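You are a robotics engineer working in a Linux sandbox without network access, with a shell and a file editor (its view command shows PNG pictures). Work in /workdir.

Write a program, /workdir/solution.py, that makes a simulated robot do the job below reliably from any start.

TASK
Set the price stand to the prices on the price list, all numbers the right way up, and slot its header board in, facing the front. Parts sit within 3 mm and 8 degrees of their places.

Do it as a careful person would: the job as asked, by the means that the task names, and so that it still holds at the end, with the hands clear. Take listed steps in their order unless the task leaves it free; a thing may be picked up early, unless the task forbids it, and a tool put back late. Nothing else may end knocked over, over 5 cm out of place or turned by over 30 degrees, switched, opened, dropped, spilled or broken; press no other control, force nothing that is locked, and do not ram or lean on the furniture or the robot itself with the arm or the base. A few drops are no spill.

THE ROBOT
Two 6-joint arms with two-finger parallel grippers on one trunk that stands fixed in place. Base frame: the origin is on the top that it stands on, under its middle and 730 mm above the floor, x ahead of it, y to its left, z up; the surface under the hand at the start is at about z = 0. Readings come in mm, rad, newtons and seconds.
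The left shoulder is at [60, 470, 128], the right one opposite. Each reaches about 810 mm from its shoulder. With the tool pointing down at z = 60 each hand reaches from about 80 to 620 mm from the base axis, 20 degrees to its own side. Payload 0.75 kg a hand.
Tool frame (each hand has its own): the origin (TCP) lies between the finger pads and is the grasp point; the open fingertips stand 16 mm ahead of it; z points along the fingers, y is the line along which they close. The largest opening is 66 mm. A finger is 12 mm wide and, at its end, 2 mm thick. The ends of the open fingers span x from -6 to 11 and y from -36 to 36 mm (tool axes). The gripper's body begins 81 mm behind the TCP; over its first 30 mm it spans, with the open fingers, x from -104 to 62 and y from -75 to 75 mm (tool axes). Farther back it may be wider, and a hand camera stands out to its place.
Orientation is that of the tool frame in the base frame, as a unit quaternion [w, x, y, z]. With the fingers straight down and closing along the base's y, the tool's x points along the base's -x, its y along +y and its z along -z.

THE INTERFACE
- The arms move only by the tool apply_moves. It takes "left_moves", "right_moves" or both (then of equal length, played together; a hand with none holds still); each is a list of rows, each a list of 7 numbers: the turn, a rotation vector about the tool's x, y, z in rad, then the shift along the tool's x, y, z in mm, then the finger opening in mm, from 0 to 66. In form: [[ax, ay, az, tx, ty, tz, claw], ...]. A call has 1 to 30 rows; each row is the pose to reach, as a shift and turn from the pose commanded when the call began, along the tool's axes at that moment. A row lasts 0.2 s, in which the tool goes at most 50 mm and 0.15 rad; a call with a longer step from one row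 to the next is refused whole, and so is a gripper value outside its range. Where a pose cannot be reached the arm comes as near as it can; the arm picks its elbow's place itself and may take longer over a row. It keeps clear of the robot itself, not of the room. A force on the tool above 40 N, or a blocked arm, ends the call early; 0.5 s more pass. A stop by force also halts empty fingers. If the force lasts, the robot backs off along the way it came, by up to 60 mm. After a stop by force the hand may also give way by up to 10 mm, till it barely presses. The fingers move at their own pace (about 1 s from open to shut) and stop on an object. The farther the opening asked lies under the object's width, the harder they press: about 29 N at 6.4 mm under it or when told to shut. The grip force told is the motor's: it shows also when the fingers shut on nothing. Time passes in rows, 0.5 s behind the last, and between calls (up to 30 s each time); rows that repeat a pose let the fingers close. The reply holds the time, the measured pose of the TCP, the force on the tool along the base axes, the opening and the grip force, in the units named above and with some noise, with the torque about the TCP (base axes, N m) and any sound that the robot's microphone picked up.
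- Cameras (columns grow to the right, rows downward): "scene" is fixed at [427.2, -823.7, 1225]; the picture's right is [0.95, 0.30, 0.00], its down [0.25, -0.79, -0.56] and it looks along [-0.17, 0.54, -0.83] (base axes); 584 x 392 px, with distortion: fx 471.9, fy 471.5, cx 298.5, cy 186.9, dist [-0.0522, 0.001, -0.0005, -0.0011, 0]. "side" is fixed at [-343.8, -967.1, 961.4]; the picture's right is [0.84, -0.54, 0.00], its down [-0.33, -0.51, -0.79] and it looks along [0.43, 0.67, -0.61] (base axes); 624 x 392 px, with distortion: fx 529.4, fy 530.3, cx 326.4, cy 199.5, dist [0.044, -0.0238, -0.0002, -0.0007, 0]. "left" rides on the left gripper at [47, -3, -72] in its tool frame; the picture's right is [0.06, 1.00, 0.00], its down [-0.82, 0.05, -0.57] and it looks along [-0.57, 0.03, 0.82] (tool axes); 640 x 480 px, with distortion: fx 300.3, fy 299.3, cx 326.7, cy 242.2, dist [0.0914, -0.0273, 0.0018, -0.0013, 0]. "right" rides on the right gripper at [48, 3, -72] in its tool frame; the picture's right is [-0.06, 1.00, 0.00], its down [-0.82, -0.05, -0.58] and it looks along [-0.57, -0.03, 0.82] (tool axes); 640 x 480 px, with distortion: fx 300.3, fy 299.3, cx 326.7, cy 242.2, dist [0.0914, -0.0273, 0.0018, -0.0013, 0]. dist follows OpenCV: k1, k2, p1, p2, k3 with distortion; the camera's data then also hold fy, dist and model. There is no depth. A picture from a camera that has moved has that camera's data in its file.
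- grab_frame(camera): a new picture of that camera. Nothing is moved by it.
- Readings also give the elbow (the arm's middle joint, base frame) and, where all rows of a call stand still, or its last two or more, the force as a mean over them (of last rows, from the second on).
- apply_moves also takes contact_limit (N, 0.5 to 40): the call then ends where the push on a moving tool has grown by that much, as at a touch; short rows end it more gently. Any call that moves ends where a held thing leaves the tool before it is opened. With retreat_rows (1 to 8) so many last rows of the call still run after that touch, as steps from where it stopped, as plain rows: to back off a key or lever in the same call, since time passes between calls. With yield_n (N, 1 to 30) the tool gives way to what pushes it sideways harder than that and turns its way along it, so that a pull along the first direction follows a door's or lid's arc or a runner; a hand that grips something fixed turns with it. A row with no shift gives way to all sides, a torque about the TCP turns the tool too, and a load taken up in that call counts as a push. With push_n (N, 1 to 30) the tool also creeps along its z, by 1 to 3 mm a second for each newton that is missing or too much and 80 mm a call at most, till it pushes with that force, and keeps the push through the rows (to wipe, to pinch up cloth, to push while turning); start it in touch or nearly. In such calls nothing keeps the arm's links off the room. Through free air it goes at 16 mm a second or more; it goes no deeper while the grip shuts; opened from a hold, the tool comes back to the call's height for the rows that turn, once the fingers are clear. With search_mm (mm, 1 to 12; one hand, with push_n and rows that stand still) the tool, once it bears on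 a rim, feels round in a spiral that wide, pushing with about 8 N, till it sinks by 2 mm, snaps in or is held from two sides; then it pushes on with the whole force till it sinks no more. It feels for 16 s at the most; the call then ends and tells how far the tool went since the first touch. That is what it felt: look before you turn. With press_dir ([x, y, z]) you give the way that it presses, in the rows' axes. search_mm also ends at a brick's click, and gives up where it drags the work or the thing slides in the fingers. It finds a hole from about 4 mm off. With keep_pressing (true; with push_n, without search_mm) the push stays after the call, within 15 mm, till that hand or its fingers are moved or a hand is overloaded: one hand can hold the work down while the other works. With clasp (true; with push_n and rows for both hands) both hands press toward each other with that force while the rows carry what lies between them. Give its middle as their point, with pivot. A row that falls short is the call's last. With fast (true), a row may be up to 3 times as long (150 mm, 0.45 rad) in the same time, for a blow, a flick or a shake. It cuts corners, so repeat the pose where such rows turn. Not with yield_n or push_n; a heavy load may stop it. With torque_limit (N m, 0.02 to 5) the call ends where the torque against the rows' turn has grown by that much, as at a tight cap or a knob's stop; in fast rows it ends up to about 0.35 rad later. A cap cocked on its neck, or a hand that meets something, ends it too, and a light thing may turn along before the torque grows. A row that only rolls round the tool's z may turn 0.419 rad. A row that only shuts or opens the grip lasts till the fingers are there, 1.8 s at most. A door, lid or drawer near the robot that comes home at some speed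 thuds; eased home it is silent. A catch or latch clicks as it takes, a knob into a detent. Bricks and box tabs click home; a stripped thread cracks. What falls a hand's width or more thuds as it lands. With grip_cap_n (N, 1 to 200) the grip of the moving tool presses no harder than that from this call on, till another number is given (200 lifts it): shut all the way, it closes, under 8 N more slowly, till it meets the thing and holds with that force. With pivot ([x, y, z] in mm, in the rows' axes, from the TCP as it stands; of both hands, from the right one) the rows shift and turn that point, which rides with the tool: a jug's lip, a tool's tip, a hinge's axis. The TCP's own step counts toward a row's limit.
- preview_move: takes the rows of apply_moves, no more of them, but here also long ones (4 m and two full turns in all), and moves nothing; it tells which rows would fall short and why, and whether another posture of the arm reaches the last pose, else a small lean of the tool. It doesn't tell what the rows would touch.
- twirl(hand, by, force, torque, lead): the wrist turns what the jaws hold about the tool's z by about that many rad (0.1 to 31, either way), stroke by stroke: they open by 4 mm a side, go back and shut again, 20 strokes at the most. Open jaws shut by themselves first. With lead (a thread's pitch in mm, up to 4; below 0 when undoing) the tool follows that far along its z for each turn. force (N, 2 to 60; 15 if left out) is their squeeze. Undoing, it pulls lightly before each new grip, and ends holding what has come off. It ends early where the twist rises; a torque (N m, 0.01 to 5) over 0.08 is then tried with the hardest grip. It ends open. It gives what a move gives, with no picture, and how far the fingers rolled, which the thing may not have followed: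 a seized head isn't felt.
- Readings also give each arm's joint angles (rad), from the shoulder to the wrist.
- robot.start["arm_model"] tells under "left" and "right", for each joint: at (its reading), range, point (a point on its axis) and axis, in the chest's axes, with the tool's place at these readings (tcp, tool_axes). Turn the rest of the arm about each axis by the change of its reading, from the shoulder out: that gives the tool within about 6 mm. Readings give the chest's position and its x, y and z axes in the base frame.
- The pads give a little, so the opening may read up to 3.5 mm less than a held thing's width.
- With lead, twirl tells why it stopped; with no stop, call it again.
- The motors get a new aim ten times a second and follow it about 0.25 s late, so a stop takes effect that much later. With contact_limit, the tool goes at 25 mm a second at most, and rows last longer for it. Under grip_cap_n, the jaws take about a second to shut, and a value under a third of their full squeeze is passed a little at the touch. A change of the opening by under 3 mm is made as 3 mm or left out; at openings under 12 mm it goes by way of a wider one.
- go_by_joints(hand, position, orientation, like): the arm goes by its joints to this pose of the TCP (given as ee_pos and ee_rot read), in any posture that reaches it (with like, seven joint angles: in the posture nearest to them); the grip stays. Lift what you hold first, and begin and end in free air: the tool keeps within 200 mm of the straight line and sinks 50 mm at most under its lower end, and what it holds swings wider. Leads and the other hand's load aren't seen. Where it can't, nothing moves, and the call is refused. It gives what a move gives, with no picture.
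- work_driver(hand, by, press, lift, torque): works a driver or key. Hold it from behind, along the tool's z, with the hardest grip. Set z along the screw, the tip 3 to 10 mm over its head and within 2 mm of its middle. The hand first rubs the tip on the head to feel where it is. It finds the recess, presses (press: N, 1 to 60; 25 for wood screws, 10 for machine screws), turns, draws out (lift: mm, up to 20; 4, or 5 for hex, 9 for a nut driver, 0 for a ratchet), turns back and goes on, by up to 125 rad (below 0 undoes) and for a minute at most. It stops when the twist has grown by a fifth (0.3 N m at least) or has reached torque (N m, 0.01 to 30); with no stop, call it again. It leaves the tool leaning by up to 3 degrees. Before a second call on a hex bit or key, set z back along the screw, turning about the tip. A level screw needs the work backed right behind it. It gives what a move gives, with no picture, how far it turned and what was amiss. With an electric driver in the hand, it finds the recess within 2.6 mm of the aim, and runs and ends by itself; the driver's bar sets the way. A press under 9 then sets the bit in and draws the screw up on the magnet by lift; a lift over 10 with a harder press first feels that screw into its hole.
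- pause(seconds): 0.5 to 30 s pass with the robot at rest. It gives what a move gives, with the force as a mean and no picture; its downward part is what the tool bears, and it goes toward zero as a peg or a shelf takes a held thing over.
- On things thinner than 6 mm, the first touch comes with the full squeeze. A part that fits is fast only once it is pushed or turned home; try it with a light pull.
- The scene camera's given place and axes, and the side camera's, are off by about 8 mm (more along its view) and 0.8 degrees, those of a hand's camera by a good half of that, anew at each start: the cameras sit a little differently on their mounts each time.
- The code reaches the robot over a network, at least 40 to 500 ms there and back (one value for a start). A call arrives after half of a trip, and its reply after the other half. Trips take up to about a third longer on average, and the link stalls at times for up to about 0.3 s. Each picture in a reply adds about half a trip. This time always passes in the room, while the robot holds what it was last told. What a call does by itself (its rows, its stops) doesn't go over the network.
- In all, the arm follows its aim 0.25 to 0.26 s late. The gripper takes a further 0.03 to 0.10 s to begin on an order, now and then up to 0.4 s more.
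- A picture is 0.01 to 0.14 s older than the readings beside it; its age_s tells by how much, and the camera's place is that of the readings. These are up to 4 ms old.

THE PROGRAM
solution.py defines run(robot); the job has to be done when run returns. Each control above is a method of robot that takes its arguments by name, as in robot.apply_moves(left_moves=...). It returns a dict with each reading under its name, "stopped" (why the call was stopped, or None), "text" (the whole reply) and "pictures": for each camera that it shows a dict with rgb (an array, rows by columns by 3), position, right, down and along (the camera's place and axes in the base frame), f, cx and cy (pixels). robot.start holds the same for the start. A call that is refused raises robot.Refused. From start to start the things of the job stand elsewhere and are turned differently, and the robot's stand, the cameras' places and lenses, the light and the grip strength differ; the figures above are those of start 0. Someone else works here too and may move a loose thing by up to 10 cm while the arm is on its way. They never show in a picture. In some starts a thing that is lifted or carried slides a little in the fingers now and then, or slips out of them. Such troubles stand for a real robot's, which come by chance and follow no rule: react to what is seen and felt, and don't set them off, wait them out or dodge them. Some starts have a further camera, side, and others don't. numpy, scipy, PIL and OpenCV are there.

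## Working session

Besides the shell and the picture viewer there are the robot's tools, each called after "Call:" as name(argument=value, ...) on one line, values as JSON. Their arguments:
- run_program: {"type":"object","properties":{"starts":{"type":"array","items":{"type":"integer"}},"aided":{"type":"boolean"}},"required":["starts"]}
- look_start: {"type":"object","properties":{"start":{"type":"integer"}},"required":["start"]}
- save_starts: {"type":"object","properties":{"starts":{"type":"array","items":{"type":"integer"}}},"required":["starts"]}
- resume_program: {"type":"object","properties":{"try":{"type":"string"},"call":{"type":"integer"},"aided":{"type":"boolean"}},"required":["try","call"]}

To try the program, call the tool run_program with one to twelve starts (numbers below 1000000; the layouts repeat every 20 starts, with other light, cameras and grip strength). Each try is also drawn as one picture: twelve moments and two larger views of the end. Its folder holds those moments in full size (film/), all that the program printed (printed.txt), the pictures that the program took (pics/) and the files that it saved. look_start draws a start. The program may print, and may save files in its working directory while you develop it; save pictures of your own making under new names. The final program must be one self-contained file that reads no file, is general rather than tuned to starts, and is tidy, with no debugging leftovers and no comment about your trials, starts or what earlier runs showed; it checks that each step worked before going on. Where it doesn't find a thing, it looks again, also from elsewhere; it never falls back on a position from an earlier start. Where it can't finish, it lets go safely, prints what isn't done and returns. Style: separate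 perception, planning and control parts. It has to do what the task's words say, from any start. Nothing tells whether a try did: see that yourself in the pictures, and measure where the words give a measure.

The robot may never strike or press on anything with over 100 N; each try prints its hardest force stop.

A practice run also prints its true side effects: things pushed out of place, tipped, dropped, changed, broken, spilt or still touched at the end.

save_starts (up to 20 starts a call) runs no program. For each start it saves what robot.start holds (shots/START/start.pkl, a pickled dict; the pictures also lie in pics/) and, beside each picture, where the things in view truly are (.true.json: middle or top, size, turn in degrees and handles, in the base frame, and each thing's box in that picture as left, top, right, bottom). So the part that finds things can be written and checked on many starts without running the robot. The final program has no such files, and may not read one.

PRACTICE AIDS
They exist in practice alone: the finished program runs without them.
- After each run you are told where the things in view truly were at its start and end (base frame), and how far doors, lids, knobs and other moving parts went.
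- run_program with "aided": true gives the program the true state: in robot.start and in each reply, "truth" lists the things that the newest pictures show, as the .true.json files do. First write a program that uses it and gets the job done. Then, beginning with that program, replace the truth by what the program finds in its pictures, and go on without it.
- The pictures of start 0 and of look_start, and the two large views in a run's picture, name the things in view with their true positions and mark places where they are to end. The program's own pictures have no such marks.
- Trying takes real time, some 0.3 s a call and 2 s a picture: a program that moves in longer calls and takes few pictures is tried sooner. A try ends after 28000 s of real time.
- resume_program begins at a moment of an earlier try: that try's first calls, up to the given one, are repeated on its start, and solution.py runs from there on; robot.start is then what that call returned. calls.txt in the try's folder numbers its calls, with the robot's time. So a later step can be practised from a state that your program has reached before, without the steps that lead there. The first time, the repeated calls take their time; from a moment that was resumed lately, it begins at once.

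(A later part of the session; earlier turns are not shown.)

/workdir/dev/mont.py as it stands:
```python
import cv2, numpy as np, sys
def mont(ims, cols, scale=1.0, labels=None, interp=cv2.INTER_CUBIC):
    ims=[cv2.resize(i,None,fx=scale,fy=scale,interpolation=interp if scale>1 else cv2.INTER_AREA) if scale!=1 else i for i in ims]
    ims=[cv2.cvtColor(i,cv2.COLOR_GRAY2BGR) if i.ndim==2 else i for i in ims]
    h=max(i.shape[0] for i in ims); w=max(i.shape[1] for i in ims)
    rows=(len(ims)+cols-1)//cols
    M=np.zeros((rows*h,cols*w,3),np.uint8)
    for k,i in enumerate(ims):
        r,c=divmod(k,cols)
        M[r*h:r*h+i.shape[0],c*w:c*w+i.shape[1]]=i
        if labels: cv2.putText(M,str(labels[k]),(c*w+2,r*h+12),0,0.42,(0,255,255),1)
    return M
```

View /workdir/v/a.png

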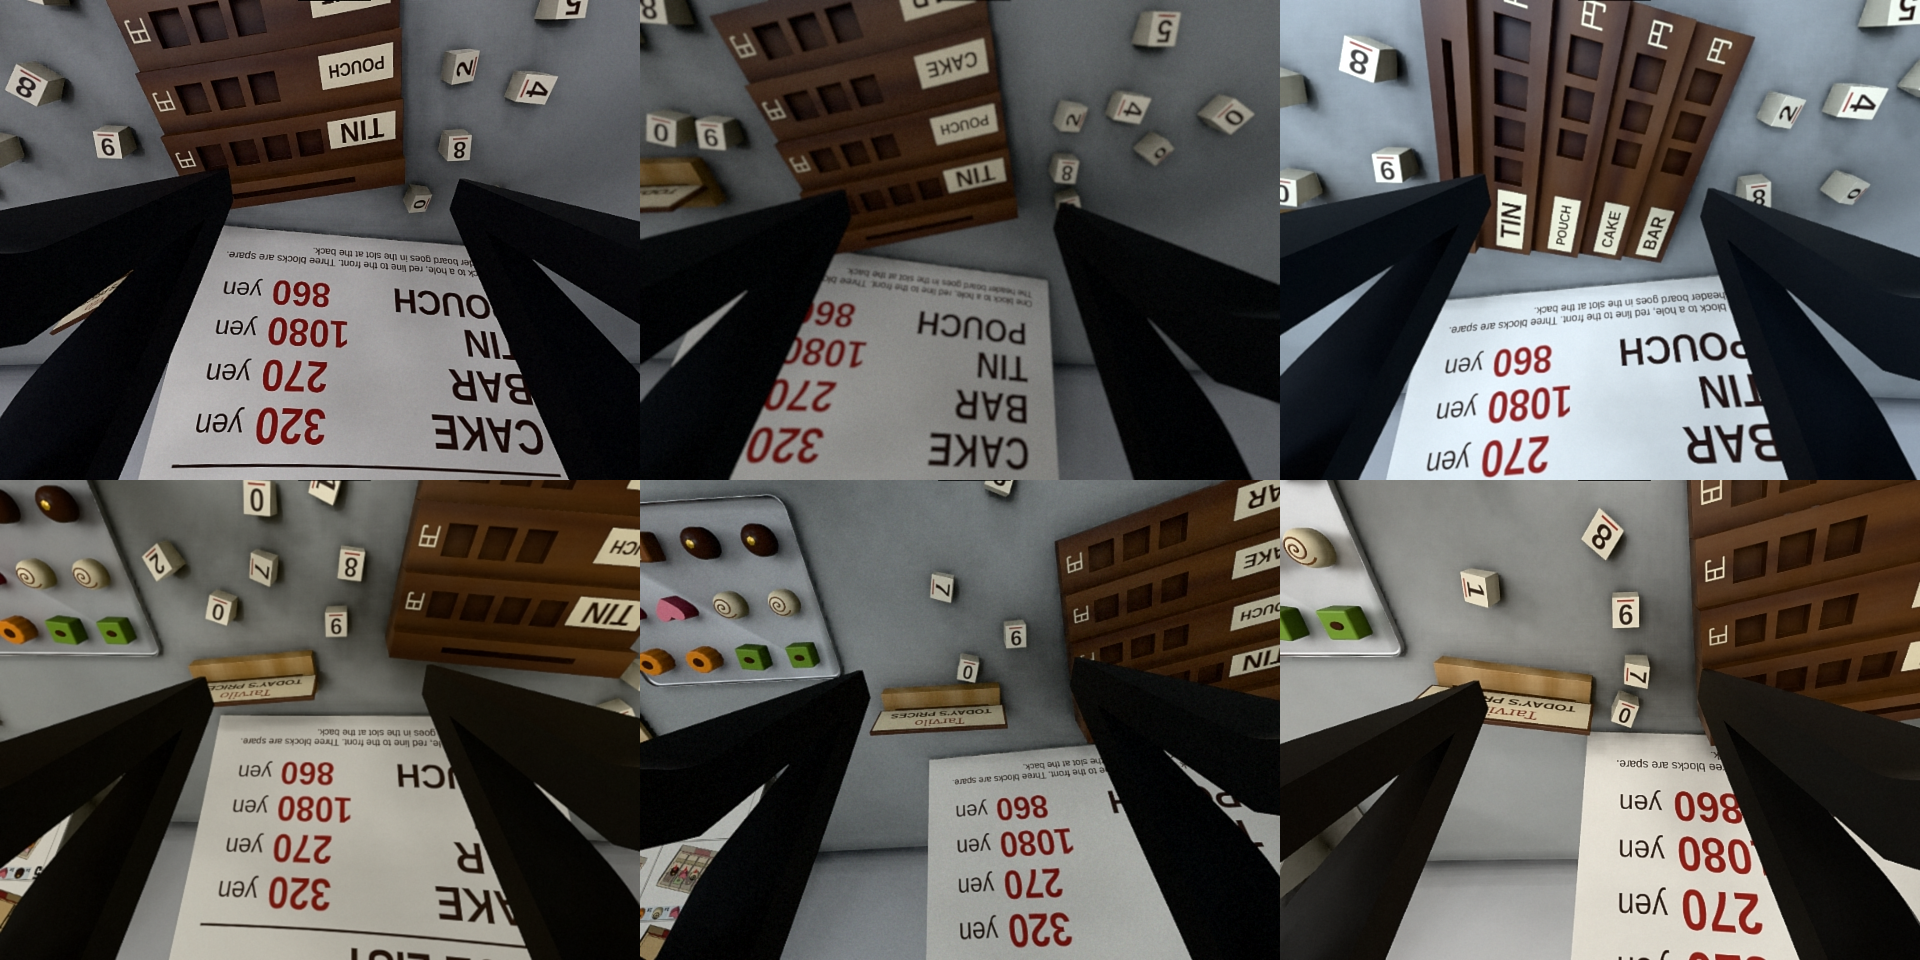

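```bash
cd /workdir; python3 -c "
import sys; sys.path.insert(0,'dev')
from mont import *
a=cv2.imread('shots/15/pics/000_scene.png')[150:340,130:480]
b=cv2.imread('shots/13/pics/000_scene.png')[130:370,130:400]
cv2.imwrite('v/a.png',mont([a,b],1,4))
"
```

```text
(no output)
```

View /workdir/v/a.png

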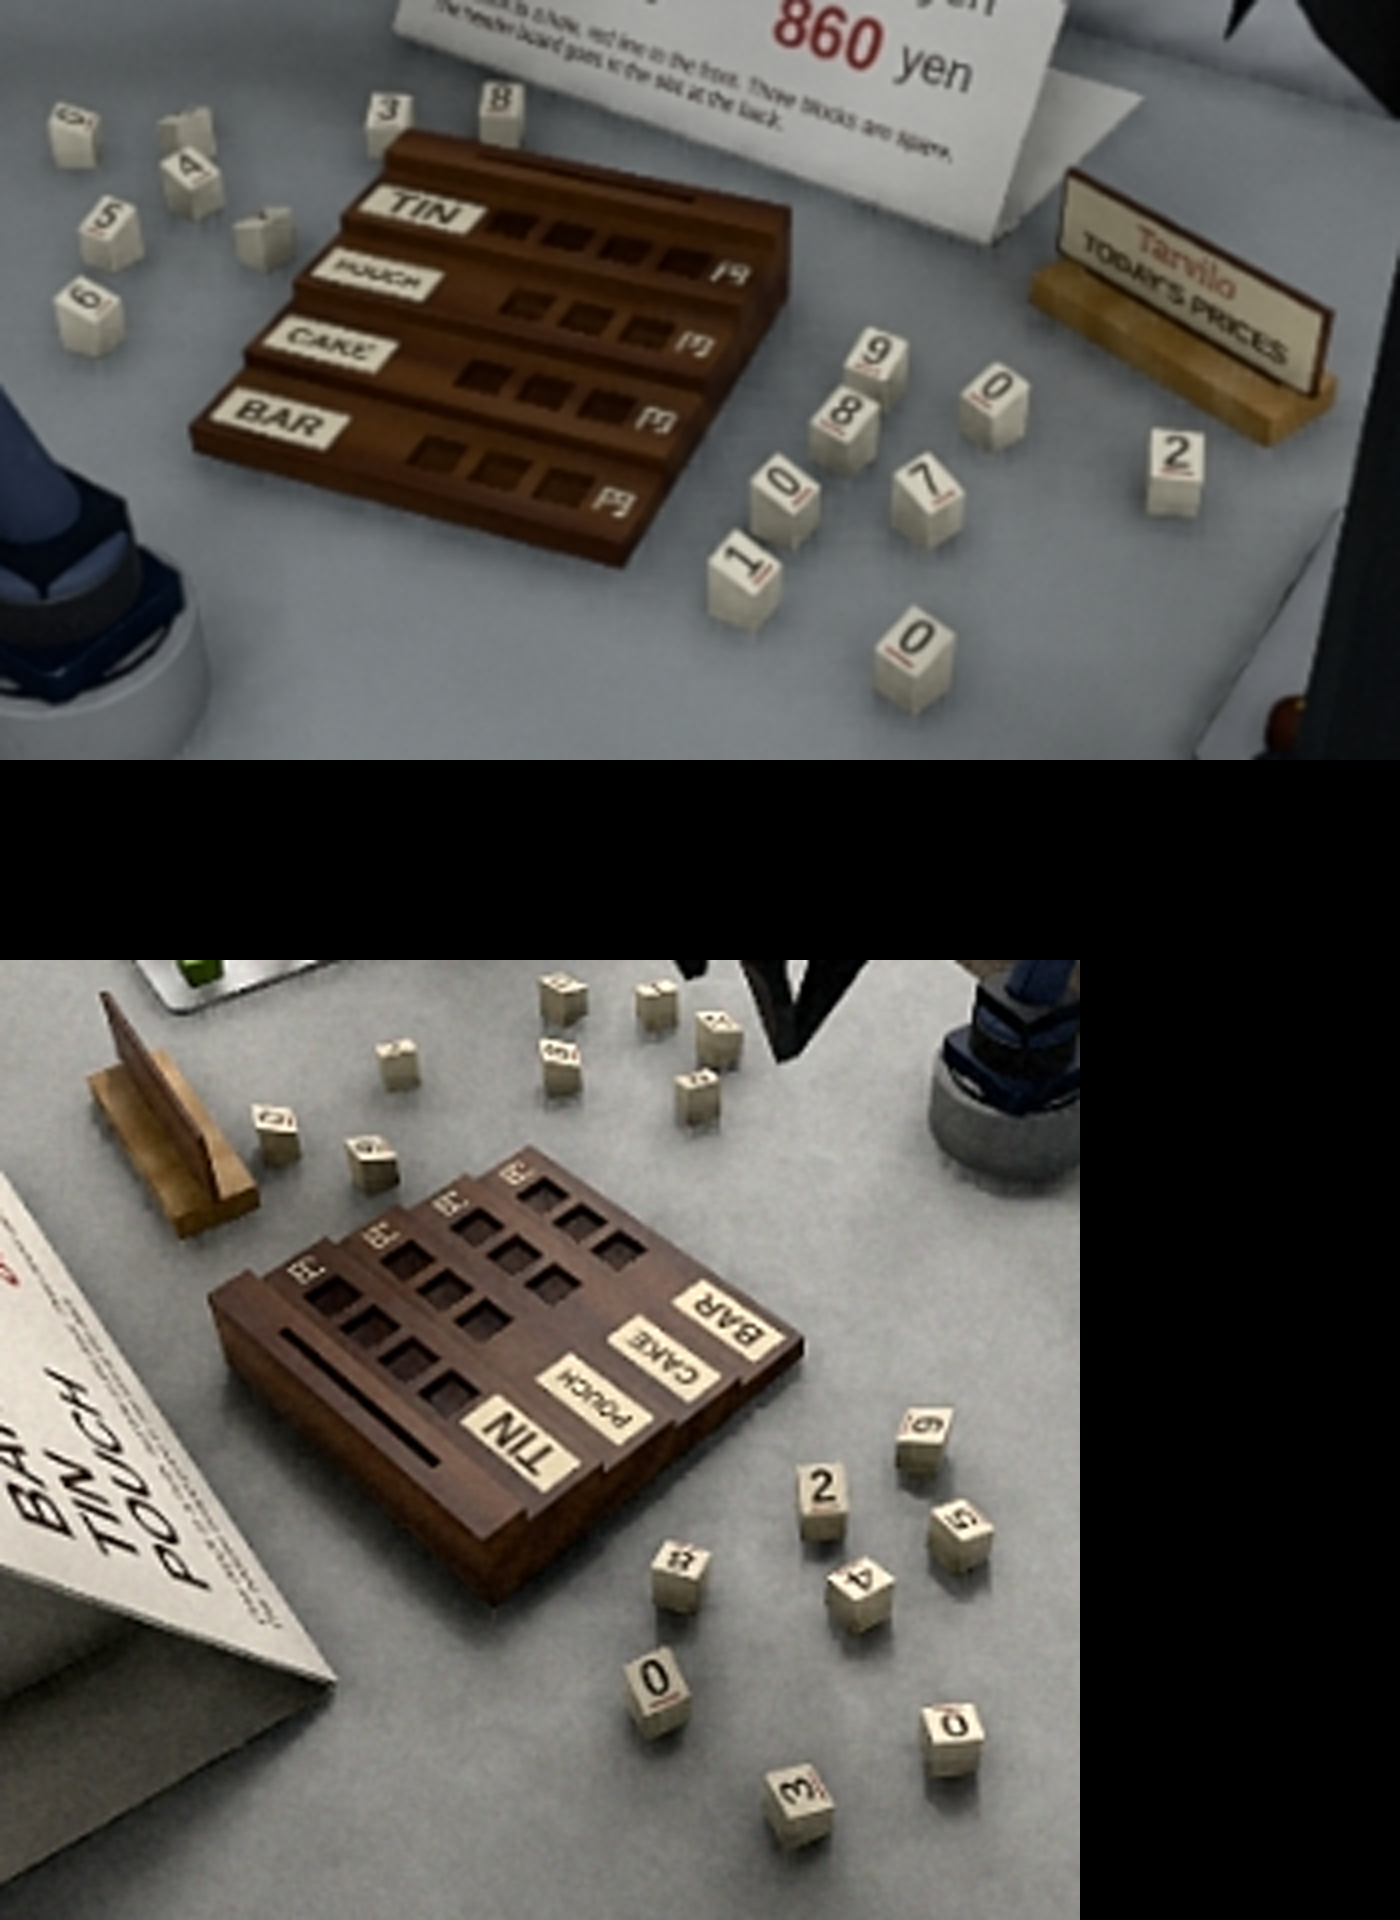

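Call:
look_start(start=2)

```text
time_s: 0.0
left_ee_pos: [284.8, 46.7, 264.8]
left_ee_rot: [-0.006, 0.003, 1.0, 0.011]
left_force: [-0.1, 1.0, 0.5]
left_wrist_torque: [-0.03, 0.01, 0.0]
left_gripper_width: 66.0
left_grasp_force: 0.1
left_joint angles: [1.082, 0.538, 0.0, 0.661, 0.002, 1.969, 1.075]
left_elbow: [156.0, 288.9, 355.0]
right_ee_pos: [342.9, -238.1, 221.4]
right_ee_rot: [-0.01, -0.003, 1.0, -0.005]
right_force: [0.5, 0.4, 0.1]
right_wrist_torque: [-0.01, -0.01, -0.01]
right_gripper_width: 66.0
right_grasp_force: 0.1
right_joint angles: [0.686, 0.035, 0.0, 1.55, 0.003, 1.578, 0.679]
right_elbow: [113.9, -426.1, 425.8]
chest position: [0.2, 0.1, 127.8]
chest axes: [[1.0, 0.0, 0.0], [0.0, 1.0, 0.0], [0.0, 0.0, 1.0]]
pictures: runs/002_start2/pics/000_scene.png, runs/002_start2/pics/000_right.png, runs/002_start2/pics/000_left.png, runs/002_start2/pics/000_side.png
```

```bash
cd /workdir; python3 -c "
import sys; sys.path.insert(0,'dev')
from mont import *
a=cv2.imread('runs/002_start2/pics/000_scene.png')
b=cv2.imread('runs/002_start2/pics/000_side.png')
cv2.imwrite('v/a.png',mont([a,b],2,1.5))
"
```

```text
(no output)
```

View /workdir/v/a.png

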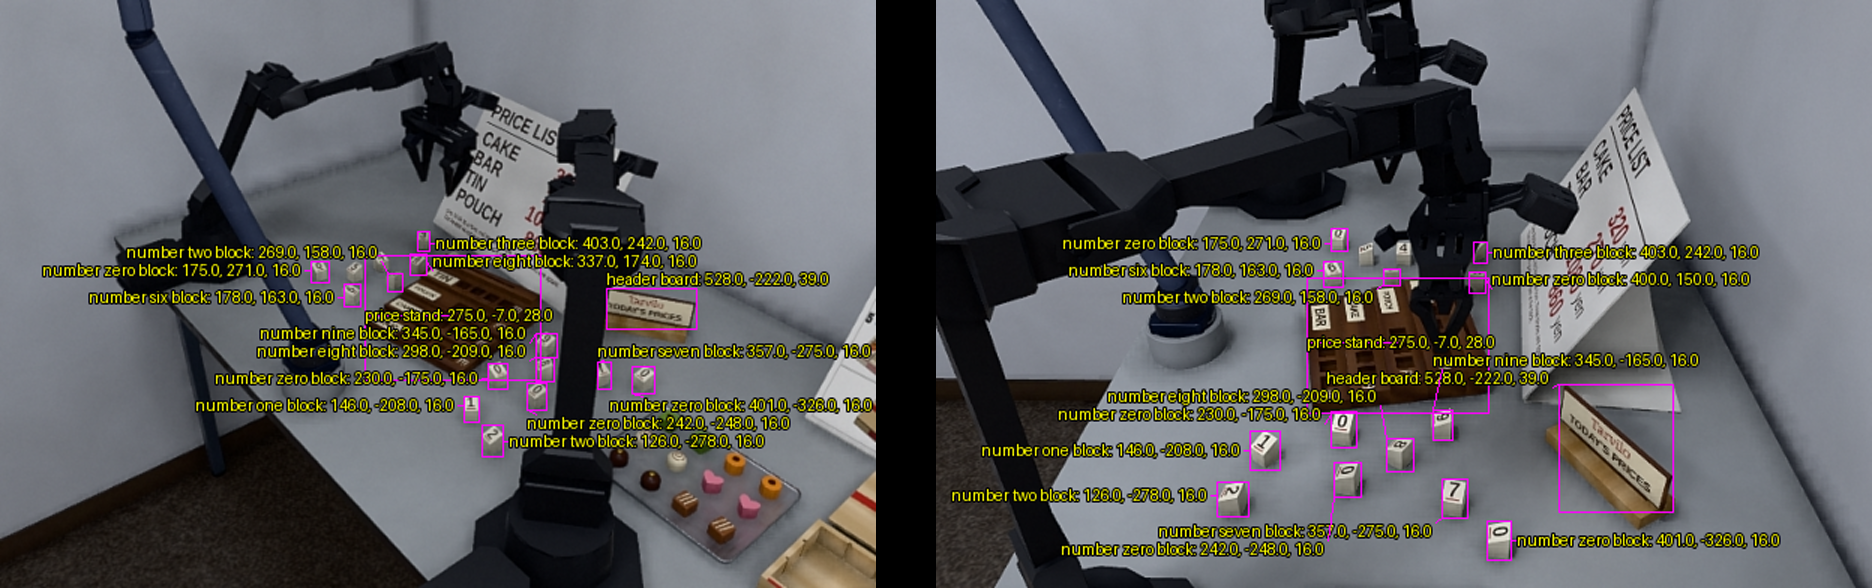

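```bash
cd /workdir; cat > dev/probe_head.py <<'E'
import numpy as np, pickle, time
from scipy.spatial.transform import Rotation as Rot
LOG=[]
def rec(tag,r):
    LOG.append((tag,r)); return r
def down(yaw=0,pitch=0):
    return Rot.from_euler('z',yaw,degrees=True)*Rot.from_euler('y',180+pitch,degrees=True)
def q(R):
    x,y,z,w=R.as_quat(); return [w,x,y,z]
def show(tag,r,h):
    print(tag,'t',r['time_s'],r[h+'_ee_pos'],r[h+'_ee_rot'],'F',r[h+'_force'],'w',r[h+'_gripper_width'],r['stopped'],list(r.get('pictures',{})))
def go(robot,h,p,yaw=0,pitch=0,pic=True):
    try:
        r=rec(('go',h,p,yaw,pitch),robot.go_by_joints(hand=h,position=list(p),orientation=q(down(yaw,pitch))))
    except robot.Refused as e:
        print('refused',h,p,yaw,pitch,e); return
    show(('go',h,p,yaw,pitch),r,h)
    if pic: return rec(('pic',h),robot.grab_frame(camera=h))
def save():
    pickle.dump(LOG,open('log.pkl','wb'))
E
cat dev/probe_head.py > solution.py; cat >> solution.py <<'E'
def run(robot):
    rec(('start',),robot.start)
    t=time.time()
    r=go(robot,'right',(330,-300,200)); print(r['text']); print(r.keys()); print(time.time()-t)
    go(robot,'right',(440,-270,120),30)
    go(robot,'right',(490,-245,110),30)
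    go(robot,'right',(345,-165,70),0)
    go(robot,'right',(345,-165,55),0)
    go(robot,'right',(345,-165,55),90)
    go(robot,'right',(345,-165,55),135)
    go(robot,'right',(345,-165,55),180)
    go(robot,'right',(345,-165,150),90)
    go(robot,'right',(280,-40,150),90)
    go(robot,'right',(280,-40,150),0)
    go(robot,'right',(340,-40,150),0)
    go(robot,'right',(220,-60,70),0)
    go(robot,'right',(310,-50,85),0)
    go(robot,'right',(310,-50,85),90)
    go(robot,'right',(310,-50,85),180)
    go(robot,'right',(240,-50,140),180)
    go(robot,'right',(300,-400,220),0,pic=False)
    go(robot,'left',(330,30,220),0)
    go(robot,'left',(280,0,120),-90)
    go(robot,'left',(280,30,100),-90)
    for c in ('scene','side'): rec(('pic',c),robot.grab_frame(camera=c))
    for d in [(1,0,0)]*6+[(-1,0,0)]*6+[(0,1,0)]*6+[(0,-1,0)]*6+[(0,0,1)]*6+[(0,0,-1)]*6:
        t=time.time()
        r=rec(('mv','left',d),robot.apply_moves(left_moves=[[0,0,0,2*d[0],2*d[1],2*d[2],66]]*2))
        show(d,r,'left')
        if 'left' not in r.get('pictures',{}): rec(('pic','left'),robot.grab_frame(camera='left'))
    print(r['text'],time.time()-t)
    print(robot.preview_move(left_moves=[[0,0,0,-300,0,0,66]])['text'])
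    save()
E
```

```text
(no output)
```

Call:
run_program(starts=[2], aided=true)

```text
start 2: the program ran to its end; ended at 80 s after 114 calls; force stops 0; side effects: none; picture: runs/003_start2/film.png
truly, at the start (base frame, mm): price stand middle [275.0, -7.0, 28.0], turned -80.0 degrees; number two block middle [126.0, -278.0, 16.0], turned -97.0 degrees; number seven block middle [357.0, -275.0, 16.0], turned -11.0 degrees; number zero block middle [401.0, -326.0, 16.0], turned -96.0 degrees; number three block middle [403.0, 242.0, 16.0], turned -46.0 degrees; number two block middle [269.0, 158.0, 16.0], turned -175.0 degrees; number zero block middle [230.0, -175.0, 16.0], turned -9.0 degrees; number eight block middle [337.0, 174.0, 16.0], turned -86.0 degrees; number six block middle [178.0, 163.0, 16.0], turned 26.0 degrees; number zero block middle [175.0, 271.0, 16.0], turned -9.0 degrees; number one block middle [146.0, -208.0, 16.0], turned -38.0 degrees; number zero block middle [400.0, 150.0, 16.0], turned 172.0 degrees; number eight block middle [298.0, -209.0, 16.0], turned -123.0 degrees; number zero block middle [242.0, -248.0, 16.0], turned -99.0 degrees; header board middle [528.0, -222.0, 39.0], turned -58.0 degrees; number nine block middle [345.0, -165.0, 16.0], turned -89.0 degrees
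truly, at the end (base frame, mm): price stand middle [275.0, -7.0, 28.0], turned -80.0 degrees; number two block middle [126.0, -278.0, 16.0], turned -97.0 degrees; number seven block middle [357.0, -275.0, 16.0], turned -11.0 degrees; number zero block middle [401.0, -326.0, 16.0], turned -96.0 degrees; number three block middle [403.0, 242.0, 16.0], turned -46.0 degrees; number two block middle [269.0, 158.0, 16.0], turned -175.0 degrees; number zero block middle [230.0, -175.0, 16.0], turned -9.0 degrees; number six block middle [178.0, 163.0, 16.0], turned 26.0 degrees; number zero block middle [175.0, 271.0, 16.0], turned -9.0 degrees; number one block middle [146.0, -208.0, 16.0], turned -38.0 degrees; number zero block middle [400.0, 150.0, 16.0], turned 172.0 degrees; number eight block middle [298.0, -209.0, 16.0], turned -123.0 degrees; number zero block middle [242.0, -248.0, 16.0], turned -99.0 degrees; header board middle [528.0, -222.0, 39.0], turned -58.0 degrees; white bonbon middle [300.0, -411.0, 14.0], turned -81.0 degrees; number four block middle [285.0, 225.0, 16.0], turned -2.0 degrees
004] F [0.2, -1.4, 1.4] w 66.0 None []
(0, -1, 0) t 62.1 [285.5, 32.4, 89.9] [-0.011, 0.705, 0.709, 0.004] F [3.8, -6.0, 2.2] w 66.0 None []
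(0, -1, 0) t 63.4 [283.8, 31.6, 89.8] [-0.011, 0.705, 0.709, 0.004] F [2.7, -3.5, 0.5] w 66.0 None []
(0, -1, 0) t 64.6 [282.5, 32.0, 87.8] [-0.013, 0.705, 0.709, 0.004] F [4.4, -7.1, 1.5] w 66.0 None []
(0, 0, 1) t 65.9 [282.1, 32.9, 84.9] [-0.014, 0.705, 0.709, 0.005] F [5.0, -7.3, 0.6] w 66.0 None []
(0, 0, 1) t 67.2 [282.2, 32.5, 84.7] [-0.012, 0.705, 0.709, 0.004] F [4.9, -7.1, 1.2] w 66.0 None []
(0, 0, 1) t 68.5 [281.8, 33.2, 82.4] [-0.013, 0.705, 0.709, 0.004] F [3.6, -7.7, 1.9] w 66.0 None []
(0, 0, 1) t 69.8 [281.9, 33.3, 81.2] [-0.012, 0.705, 0.709, 0.004] F [4.3, -7.4, 1.0] w 66.0 None []
(0, 0, 1) t 71.0 [281.9, 32.7, 81.1] [-0.01, 0.705, 0.709, 0.004] F [2.6, -1.9, 1.6] w 66.0 None []
(0, 0, 1) t 72.3 [282.3, 32.3, 80.5] [-0.009, 0.705, 0.709, 0.002] F [2.9, -3.6, 2.2] w 66.0 None []
(0, 0, -1) t 73.6 [282.1, 32.6, 80.5] [-0.009, 0.705, 0.709, 0.003] F [0.6, -1.5, 1.8] w 66.0 None []
(0, 0, -1) t 74.9 [281.7, 33.3, 80.4] [-0.012, 0.705, 0.709, 0.004] F [0.5, 0.1, 0.0] w 66.0 None []
(0, 0, -1) t 76.2 [281.2, 34.5, 80.3] [-0.015, 0.705, 0.709, 0.005] F [-0.3, 1.6, -1.1] w 66.0 None []
(0, 0, -1) t 77.5 [281.0, 35.0, 80.5] [-0.016, 0.705, 0.709, 0.005] F [1.0, 0.1, -1.9] w 66.0 None []
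(0, 0, -1) t 78.8 [280.4, 36.3, 80.5] [-0.019, 0.705, 0.709, 0.007] F [-1.1, 3.8, -2.8] w 66.0 None []
(0, 0, -1) t 80.0 [280.3, 36.7, 81.2] [-0.021, 0.705, 0.709, 0.007] F [-1.3, 3.0, -4.0] w 66.0 None []
time_s: 80.0
left_ee_pos: [280.3, 36.7, 81.2]
left_ee_rot: [-0.021, 0.705, 0.709, 0.007]
left_force: [-1.3, 3.0, -4.0]
left_wrist_torque: [-0.08, -0.03, -0.07]
left_gripper_width: 66.0
left_grasp_force: 0.0
left_joint angles: [1.101, 0.536, 0.0, 1.286, 0.0, 1.363, -0.466]
left_elbow: [153.0, 288.1, 356.1]
right_ee_pos: [300.7, -399.0, 216.1]
right_ee_rot: [-0.008, -0.003, 1.0, -0.001]
right_force: [6.6, 1.2, 3.0]
right_wrist_torque: [0.08, -0.04, 0.06]
right_gripper_width: 66.0
right_grasp_force: 0.0
right_joint angles: [0.284, -0.346, 0.0, 1.965, 0.003, 1.538, 0.276]
right_elbow: [16.2, -482.9, 430.0]
left joints allow a turn about the tool's z of: [2.443, -3.491]
chest position: [0.2, 0.1, 127.8]
chest axes: [[1.0, 0.0, 0.0], [0.0, 1.0, 0.0], [0.0, 0.0, 1.0]] 1.1214406490325928
left hand would fall short: row 1 (row 1: the arm is stretched; short by 200.0 mm and 0.0 rad; no clear posture reaches the last pose from here)
```

```bash
cd /workdir; ls runs/003_start2 runs/003_start2/film; grep -v '^left_\|^right_\|^chest' runs/003_start2/printed.txt | cut -c1-170 | head -56
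```

```text
runs/003_start2:
calls.txt
film
film.png
log.pkl
pics
printed.txt
solution.py

runs/003_start2/film:
00_0s.png
01_6s.png
02_17s.png
03_23s.png
04_34s.png
05_39s.png
06_49s.png
07_54s.png
08_65s.png
09_70s.png
10_80s.png
11_80s.png
('go', 'right', (330, -300, 200), 0, 0) t 1.1 [329.3, -297.5, 194.0] [-0.011, 0.003, 1.0, -0.006] F [6.9, 6.0, 1.9] w 66.0 None []
taken
dict_keys(['stopped', 'text', 'taken', 'truth', 'pictures'])
1.304363489151001
('go', 'right', (440, -270, 120), 30, 0) t 2.6 [433.3, -271.5, 112.2] [-0.013, -0.256, 0.966, -0.004] F [-10.7, -3.6, -2.0] w 66.0 None []
('go', 'right', (490, -245, 110), 30, 0) t 4.0 [483.8, -245.1, 100.7] [-0.013, -0.257, 0.966, -0.003] F [-11.5, -5.6, -2.8] w 66.0 None []
('go', 'right', (345, -165, 70), 0, 0) t 5.7 [344.9, -167.3, 58.0] [-0.01, -0.005, 1.0, -0.01] F [8.5, 7.1, -1.4] w 66.0 None []
('go', 'right', (345, -165, 55), 0, 0) t 6.9 [345.1, -166.4, 52.7] [-0.005, -0.003, 1.0, -0.003] F [2.1, 0.8, 3.7] w 66.0 None []
('go', 'right', (345, -165, 55), 90, 0) t 9.2 [345.3, -166.6, 52.2] [-0.006, -0.702, 0.712, 0.001] F [2.3, 1.3, 4.5] w 66.0 None []
('go', 'right', (345, -165, 55), 135, 0) t 10.8 [344.9, -166.9, 51.2] [0.006, 0.921, -0.389, -0.003] F [-0.9, -0.9, 2.4] w 66.0 None []
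('go', 'right', (345, -165, 55), 180, 0) t 12.5 [345.3, -166.7, 50.5] [0.003, 1.0, -0.006, -0.004] F [2.1, 0.5, 2.6] w 66.0 None []
('go', 'right', (345, -165, 150), 90, 0) t 14.7 [343.2, -169.5, 133.3] [0.024, 0.709, -0.705, 0.0] F [-0.7, -0.9, -5.4] w 66.0 None []
refused right (280, -40, 150) 90 0 it found no way there; nothing moved
refused right (280, -40, 150) 0 0 it found no way there; nothing moved
('go', 'right', (340, -40, 150), 0, 0) t 17.4 [340.6, -44.3, 139.6] [-0.009, 0.0, 1.0, -0.011] F [-8.3, -13.9, -4.8] w 66.0 None []
('go', 'right', (220, -60, 70), 0, 0) t 19.1 [216.1, -60.8, 56.8] [-0.009, -0.005, 1.0, -0.015] F [4.3, 11.3, -1.3] w 66.0 None []
('go', 'right', (310, -50, 85), 0, 0) t 20.5 [306.8, -54.4, 75.6] [-0.008, 0.004, 1.0, -0.01] F [-7.0, -11.3, -1.5] w 66.0 None []
('go', 'right', (310, -50, 85), 90, 0) t 22.7 [307.8, -54.1, 75.5] [-0.013, -0.703, 0.711, -0.003] F [-3.8, -5.4, 0.3] w 66.0 None []
('go', 'right', (310, -50, 85), 180, 0) t 25.0 [307.7, -53.7, 75.6] [0.01, 1.0, -0.006, -0.007] F [-3.6, -7.3, 0.3] w 66.0 None []
('go', 'right', (240, -50, 140), 180, 0) t 26.2 [261.2, -61.3, 118.7] [0.021, 0.999, -0.023, -0.009] F [11.2, 8.1, -1.9] w 66.0 None []
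('go', 'right', (300, -400, 220), 0, 0) t 29.0 [300.8, -399.0, 216.2] [-0.008, -0.008, 1.0, 0.0] F [7.2, 2.7, 3.8] w 66.0 None []
('go', 'left', (330, 30, 220), 0, 0) t 30.0 [328.8, 31.3, 210.9] [-0.007, -0.003, 1.0, 0.013] F [-8.1, 14.8, -7.1] w 66.0 None []
('go', 'left', (280, 0, 120), -90, 0) t 32.1 [281.7, 2.4, 100.3] [-0.019, 0.702, 0.711, 0.007] F [7.5, -15.6, 0.9] w 66.0 None []
('go', 'left', (280, 30, 100), -90, 0) t 33.5 [276.9, 29.7, 82.8] [-0.017, 0.706, 0.708, 0.006] F [6.1, -13.0, -1.3] w 66.0 None []
(1, 0, 0) t 35.2 [276.1, 32.6, 82.2] [-0.018, 0.707, 0.707, 0.007] F [5.9, -13.7, -1.9] w 66.0 None []
(1, 0, 0) t 36.5 [275.9, 35.0, 82.8] [-0.018, 0.707, 0.707, 0.007] F [6.0, -13.1, 0.3] w 66.0 None []
(1, 0, 0) t 37.8 [276.9, 37.3, 82.9] [-0.017, 0.706, 0.708, 0.006] F [5.3, -13.0, -1.0] w 66.0 None []
(1, 0, 0) t 39.0 [276.4, 38.5, 83.0] [-0.017, 0.706, 0.708, 0.006] F [5.5, -13.5, -1.1] w 66.0 None []
(1, 0, 0) t 40.3 [277.5, 40.4, 83.3] [-0.017, 0.706, 0.708, 0.006] F [5.7, -12.8, 0.3] w 66.0 None []
(1, 0, 0) t 41.6 [277.3, 42.3, 83.7] [-0.017, 0.706, 0.708, 0.006] F [5.6, -12.9, -0.1] w 66.0 None []
(-1, 0, 0) t 42.9 [277.1, 42.6, 83.7] [-0.018, 0.706, 0.708, 0.006] F [1.2, -2.0, -2.7] w 66.0 None []
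(-1, 0, 0) t 44.1 [277.2, 42.0, 85.3] [-0.016, 0.706, 0.708, 0.006] F [-3.5, 5.8, -2.9] w 66.0 None []
(-1, 0, 0) t 45.4 [277.7, 41.1, 87.3] [-0.015, 0.706, 0.708, 0.005] F [-3.3, 7.7, -2.7] w 66.0 None []
(-1, 0, 0) t 46.7 [278.5, 39.3, 90.5] [-0.013, 0.706, 0.708, 0.004] F [-5.0, 9.5, -1.1] w 66.0 None []
(-1, 0, 0) t 48.0 [279.9, 36.7, 91.4] [-0.012, 0.706, 0.708, 0.004] F [-5.9, 11.9, -1.6] w 66.0 None []
(-1, 0, 0) t 49.3 [280.0, 35.7, 90.9] [-0.012, 0.705, 0.709, 0.004] F [-4.3, 11.4, -1.2] w 66.0 None []
(0, 1, 0) t 50.6 [281.0, 34.3, 90.6] [-0.012, 0.705, 0.709, 0.004] F [-5.1, 11.9, -1.5] w 66.0 None []
(0, 1, 0) t 51.9 [281.0, 34.3, 90.5] [-0.012, 0.705, 0.709, 0.004] F [-5.3, 9.5, -0.6] w 66.0 None []
(0, 1, 0) t 53.1 [281.5, 32.8, 90.2] [-0.012, 0.706, 0.708, 0.004] F [-6.6, 10.5, -1.0] w 66.0 None []
(0, 1, 0) t 54.4 [283.1, 32.8, 89.9] [-0.012, 0.706, 0.708, 0.004] F [-6.0, 8.7, -1.5] w 66.0 None []
(0, 1, 0) t 55.7 [284.9, 33.2, 90.7] [-0.011, 0.706, 0.708, 0.004] F [-6.5, 11.2, -1.0] w 66.0 None []
(0, 1, 0) t 57.0 [286.1, 32.7, 90.8] [-0.012, 0.706, 0.708, 0.004] F [-7.2, 11.2, -1.5] w 66.0 None []
(0, -1, 0) t 58.2 [286.1, 32.9, 90.8] [-0.012, 0.706, 0.708, 0.004] F [-6.1, 9.1, -1.0] w 66.0 None []
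(0, -1, 0) t 59.5 [286.1, 33.0, 90.8] [-0.012, 0.706, 0.708, 0.004] F [-0.3, 2.3, 1.4] w 66.0 None []
(0, -1, 0) t 60.8 [286.2, 32.8, 90.8] [-0.011, 0.706, 0.708, 0.004] F [0.2, -1.4, 1.4] w 66.0 None []
(0, -1, 0) t 62.1 [285.5, 32.4, 89.9] [-0.011, 0.705, 0.709, 0.004] F [3.8, -6.0, 2.2] w 66.0 None []
(0, -1, 0) t 63.4 [283.8, 31.6, 89.8] [-0.011, 0.705, 0.709, 0.004] F [2.7, -3.5, 0.5] w 66.0 None []
(0, -1, 0) t 64.6 [282.5, 32.0, 87.8] [-0.013, 0.705, 0.709, 0.004] F [4.4, -7.1, 1.5] w 66.0 None []
(0, 0, 1) t 65.9 [282.1, 32.9, 84.9] [-0.014, 0.705, 0.709, 0.005] F [5.0, -7.3, 0.6] w 66.0 None []
(0, 0, 1) t 67.2 [282.2, 32.5, 84.7] [-0.012, 0.705, 0.709, 0.004] F [4.9, -7.1, 1.2] w 66.0 None []
(0, 0, 1) t 68.5 [281.8, 33.2, 82.4] [-0.013, 0.705, 0.709, 0.004] F [3.6, -7.7, 1.9] w 66.0 None []
(0, 0, 1) t 69.8 [281.9, 33.3, 81.2] [-0.012, 0.705, 0.709, 0.004] F [4.3, -7.4, 1.0] w 66.0 None []
(0, 0, 1) t 71.0 [281.9, 32.7, 81.1] [-0.01, 0.705, 0.709, 0.004] F [2.6, -1.9, 1.6] w 66.0 None []
(0, 0, 1) t 72.3 [282.3, 32.3, 80.5] [-0.009, 0.705, 0.709, 0.002] F [2.9, -3.6, 2.2] w 66.0 None []
(0, 0, -1) t 73.6 [282.1, 32.6, 80.5] [-0.009, 0.705, 0.709, 0.003] F [0.6, -1.5, 1.8] w 66.0 None []
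(0, 0, -1) t 74.9 [281.7, 33.3, 80.4] [-0.012, 0.705, 0.709, 0.004] F [0.5, 0.1, 0.0] w 66.0 None []
```

```bash
cd /workdir; python3 -c "
import sys,pickle; sys.path.insert(0,'dev')
from mont import *
L=pickle.load(open('runs/003_start2/log.pkl','rb'))
P=[(i,r['pictures'][t[1]]['rgb'][...,::-1]) for i,(t,r) in enumerate(L) if t[0]=='pic']
cv2.imwrite('v/a.png',mont([p[1] for p in P[:9]],3,1,[p[0] for p in P[:9]]))
cv2.imwrite('v/b.png',mont([p[1] for p in P[9:18]],3,1,[p[0] for p in P[9:18]]))
"
```

```text
(no output)
```

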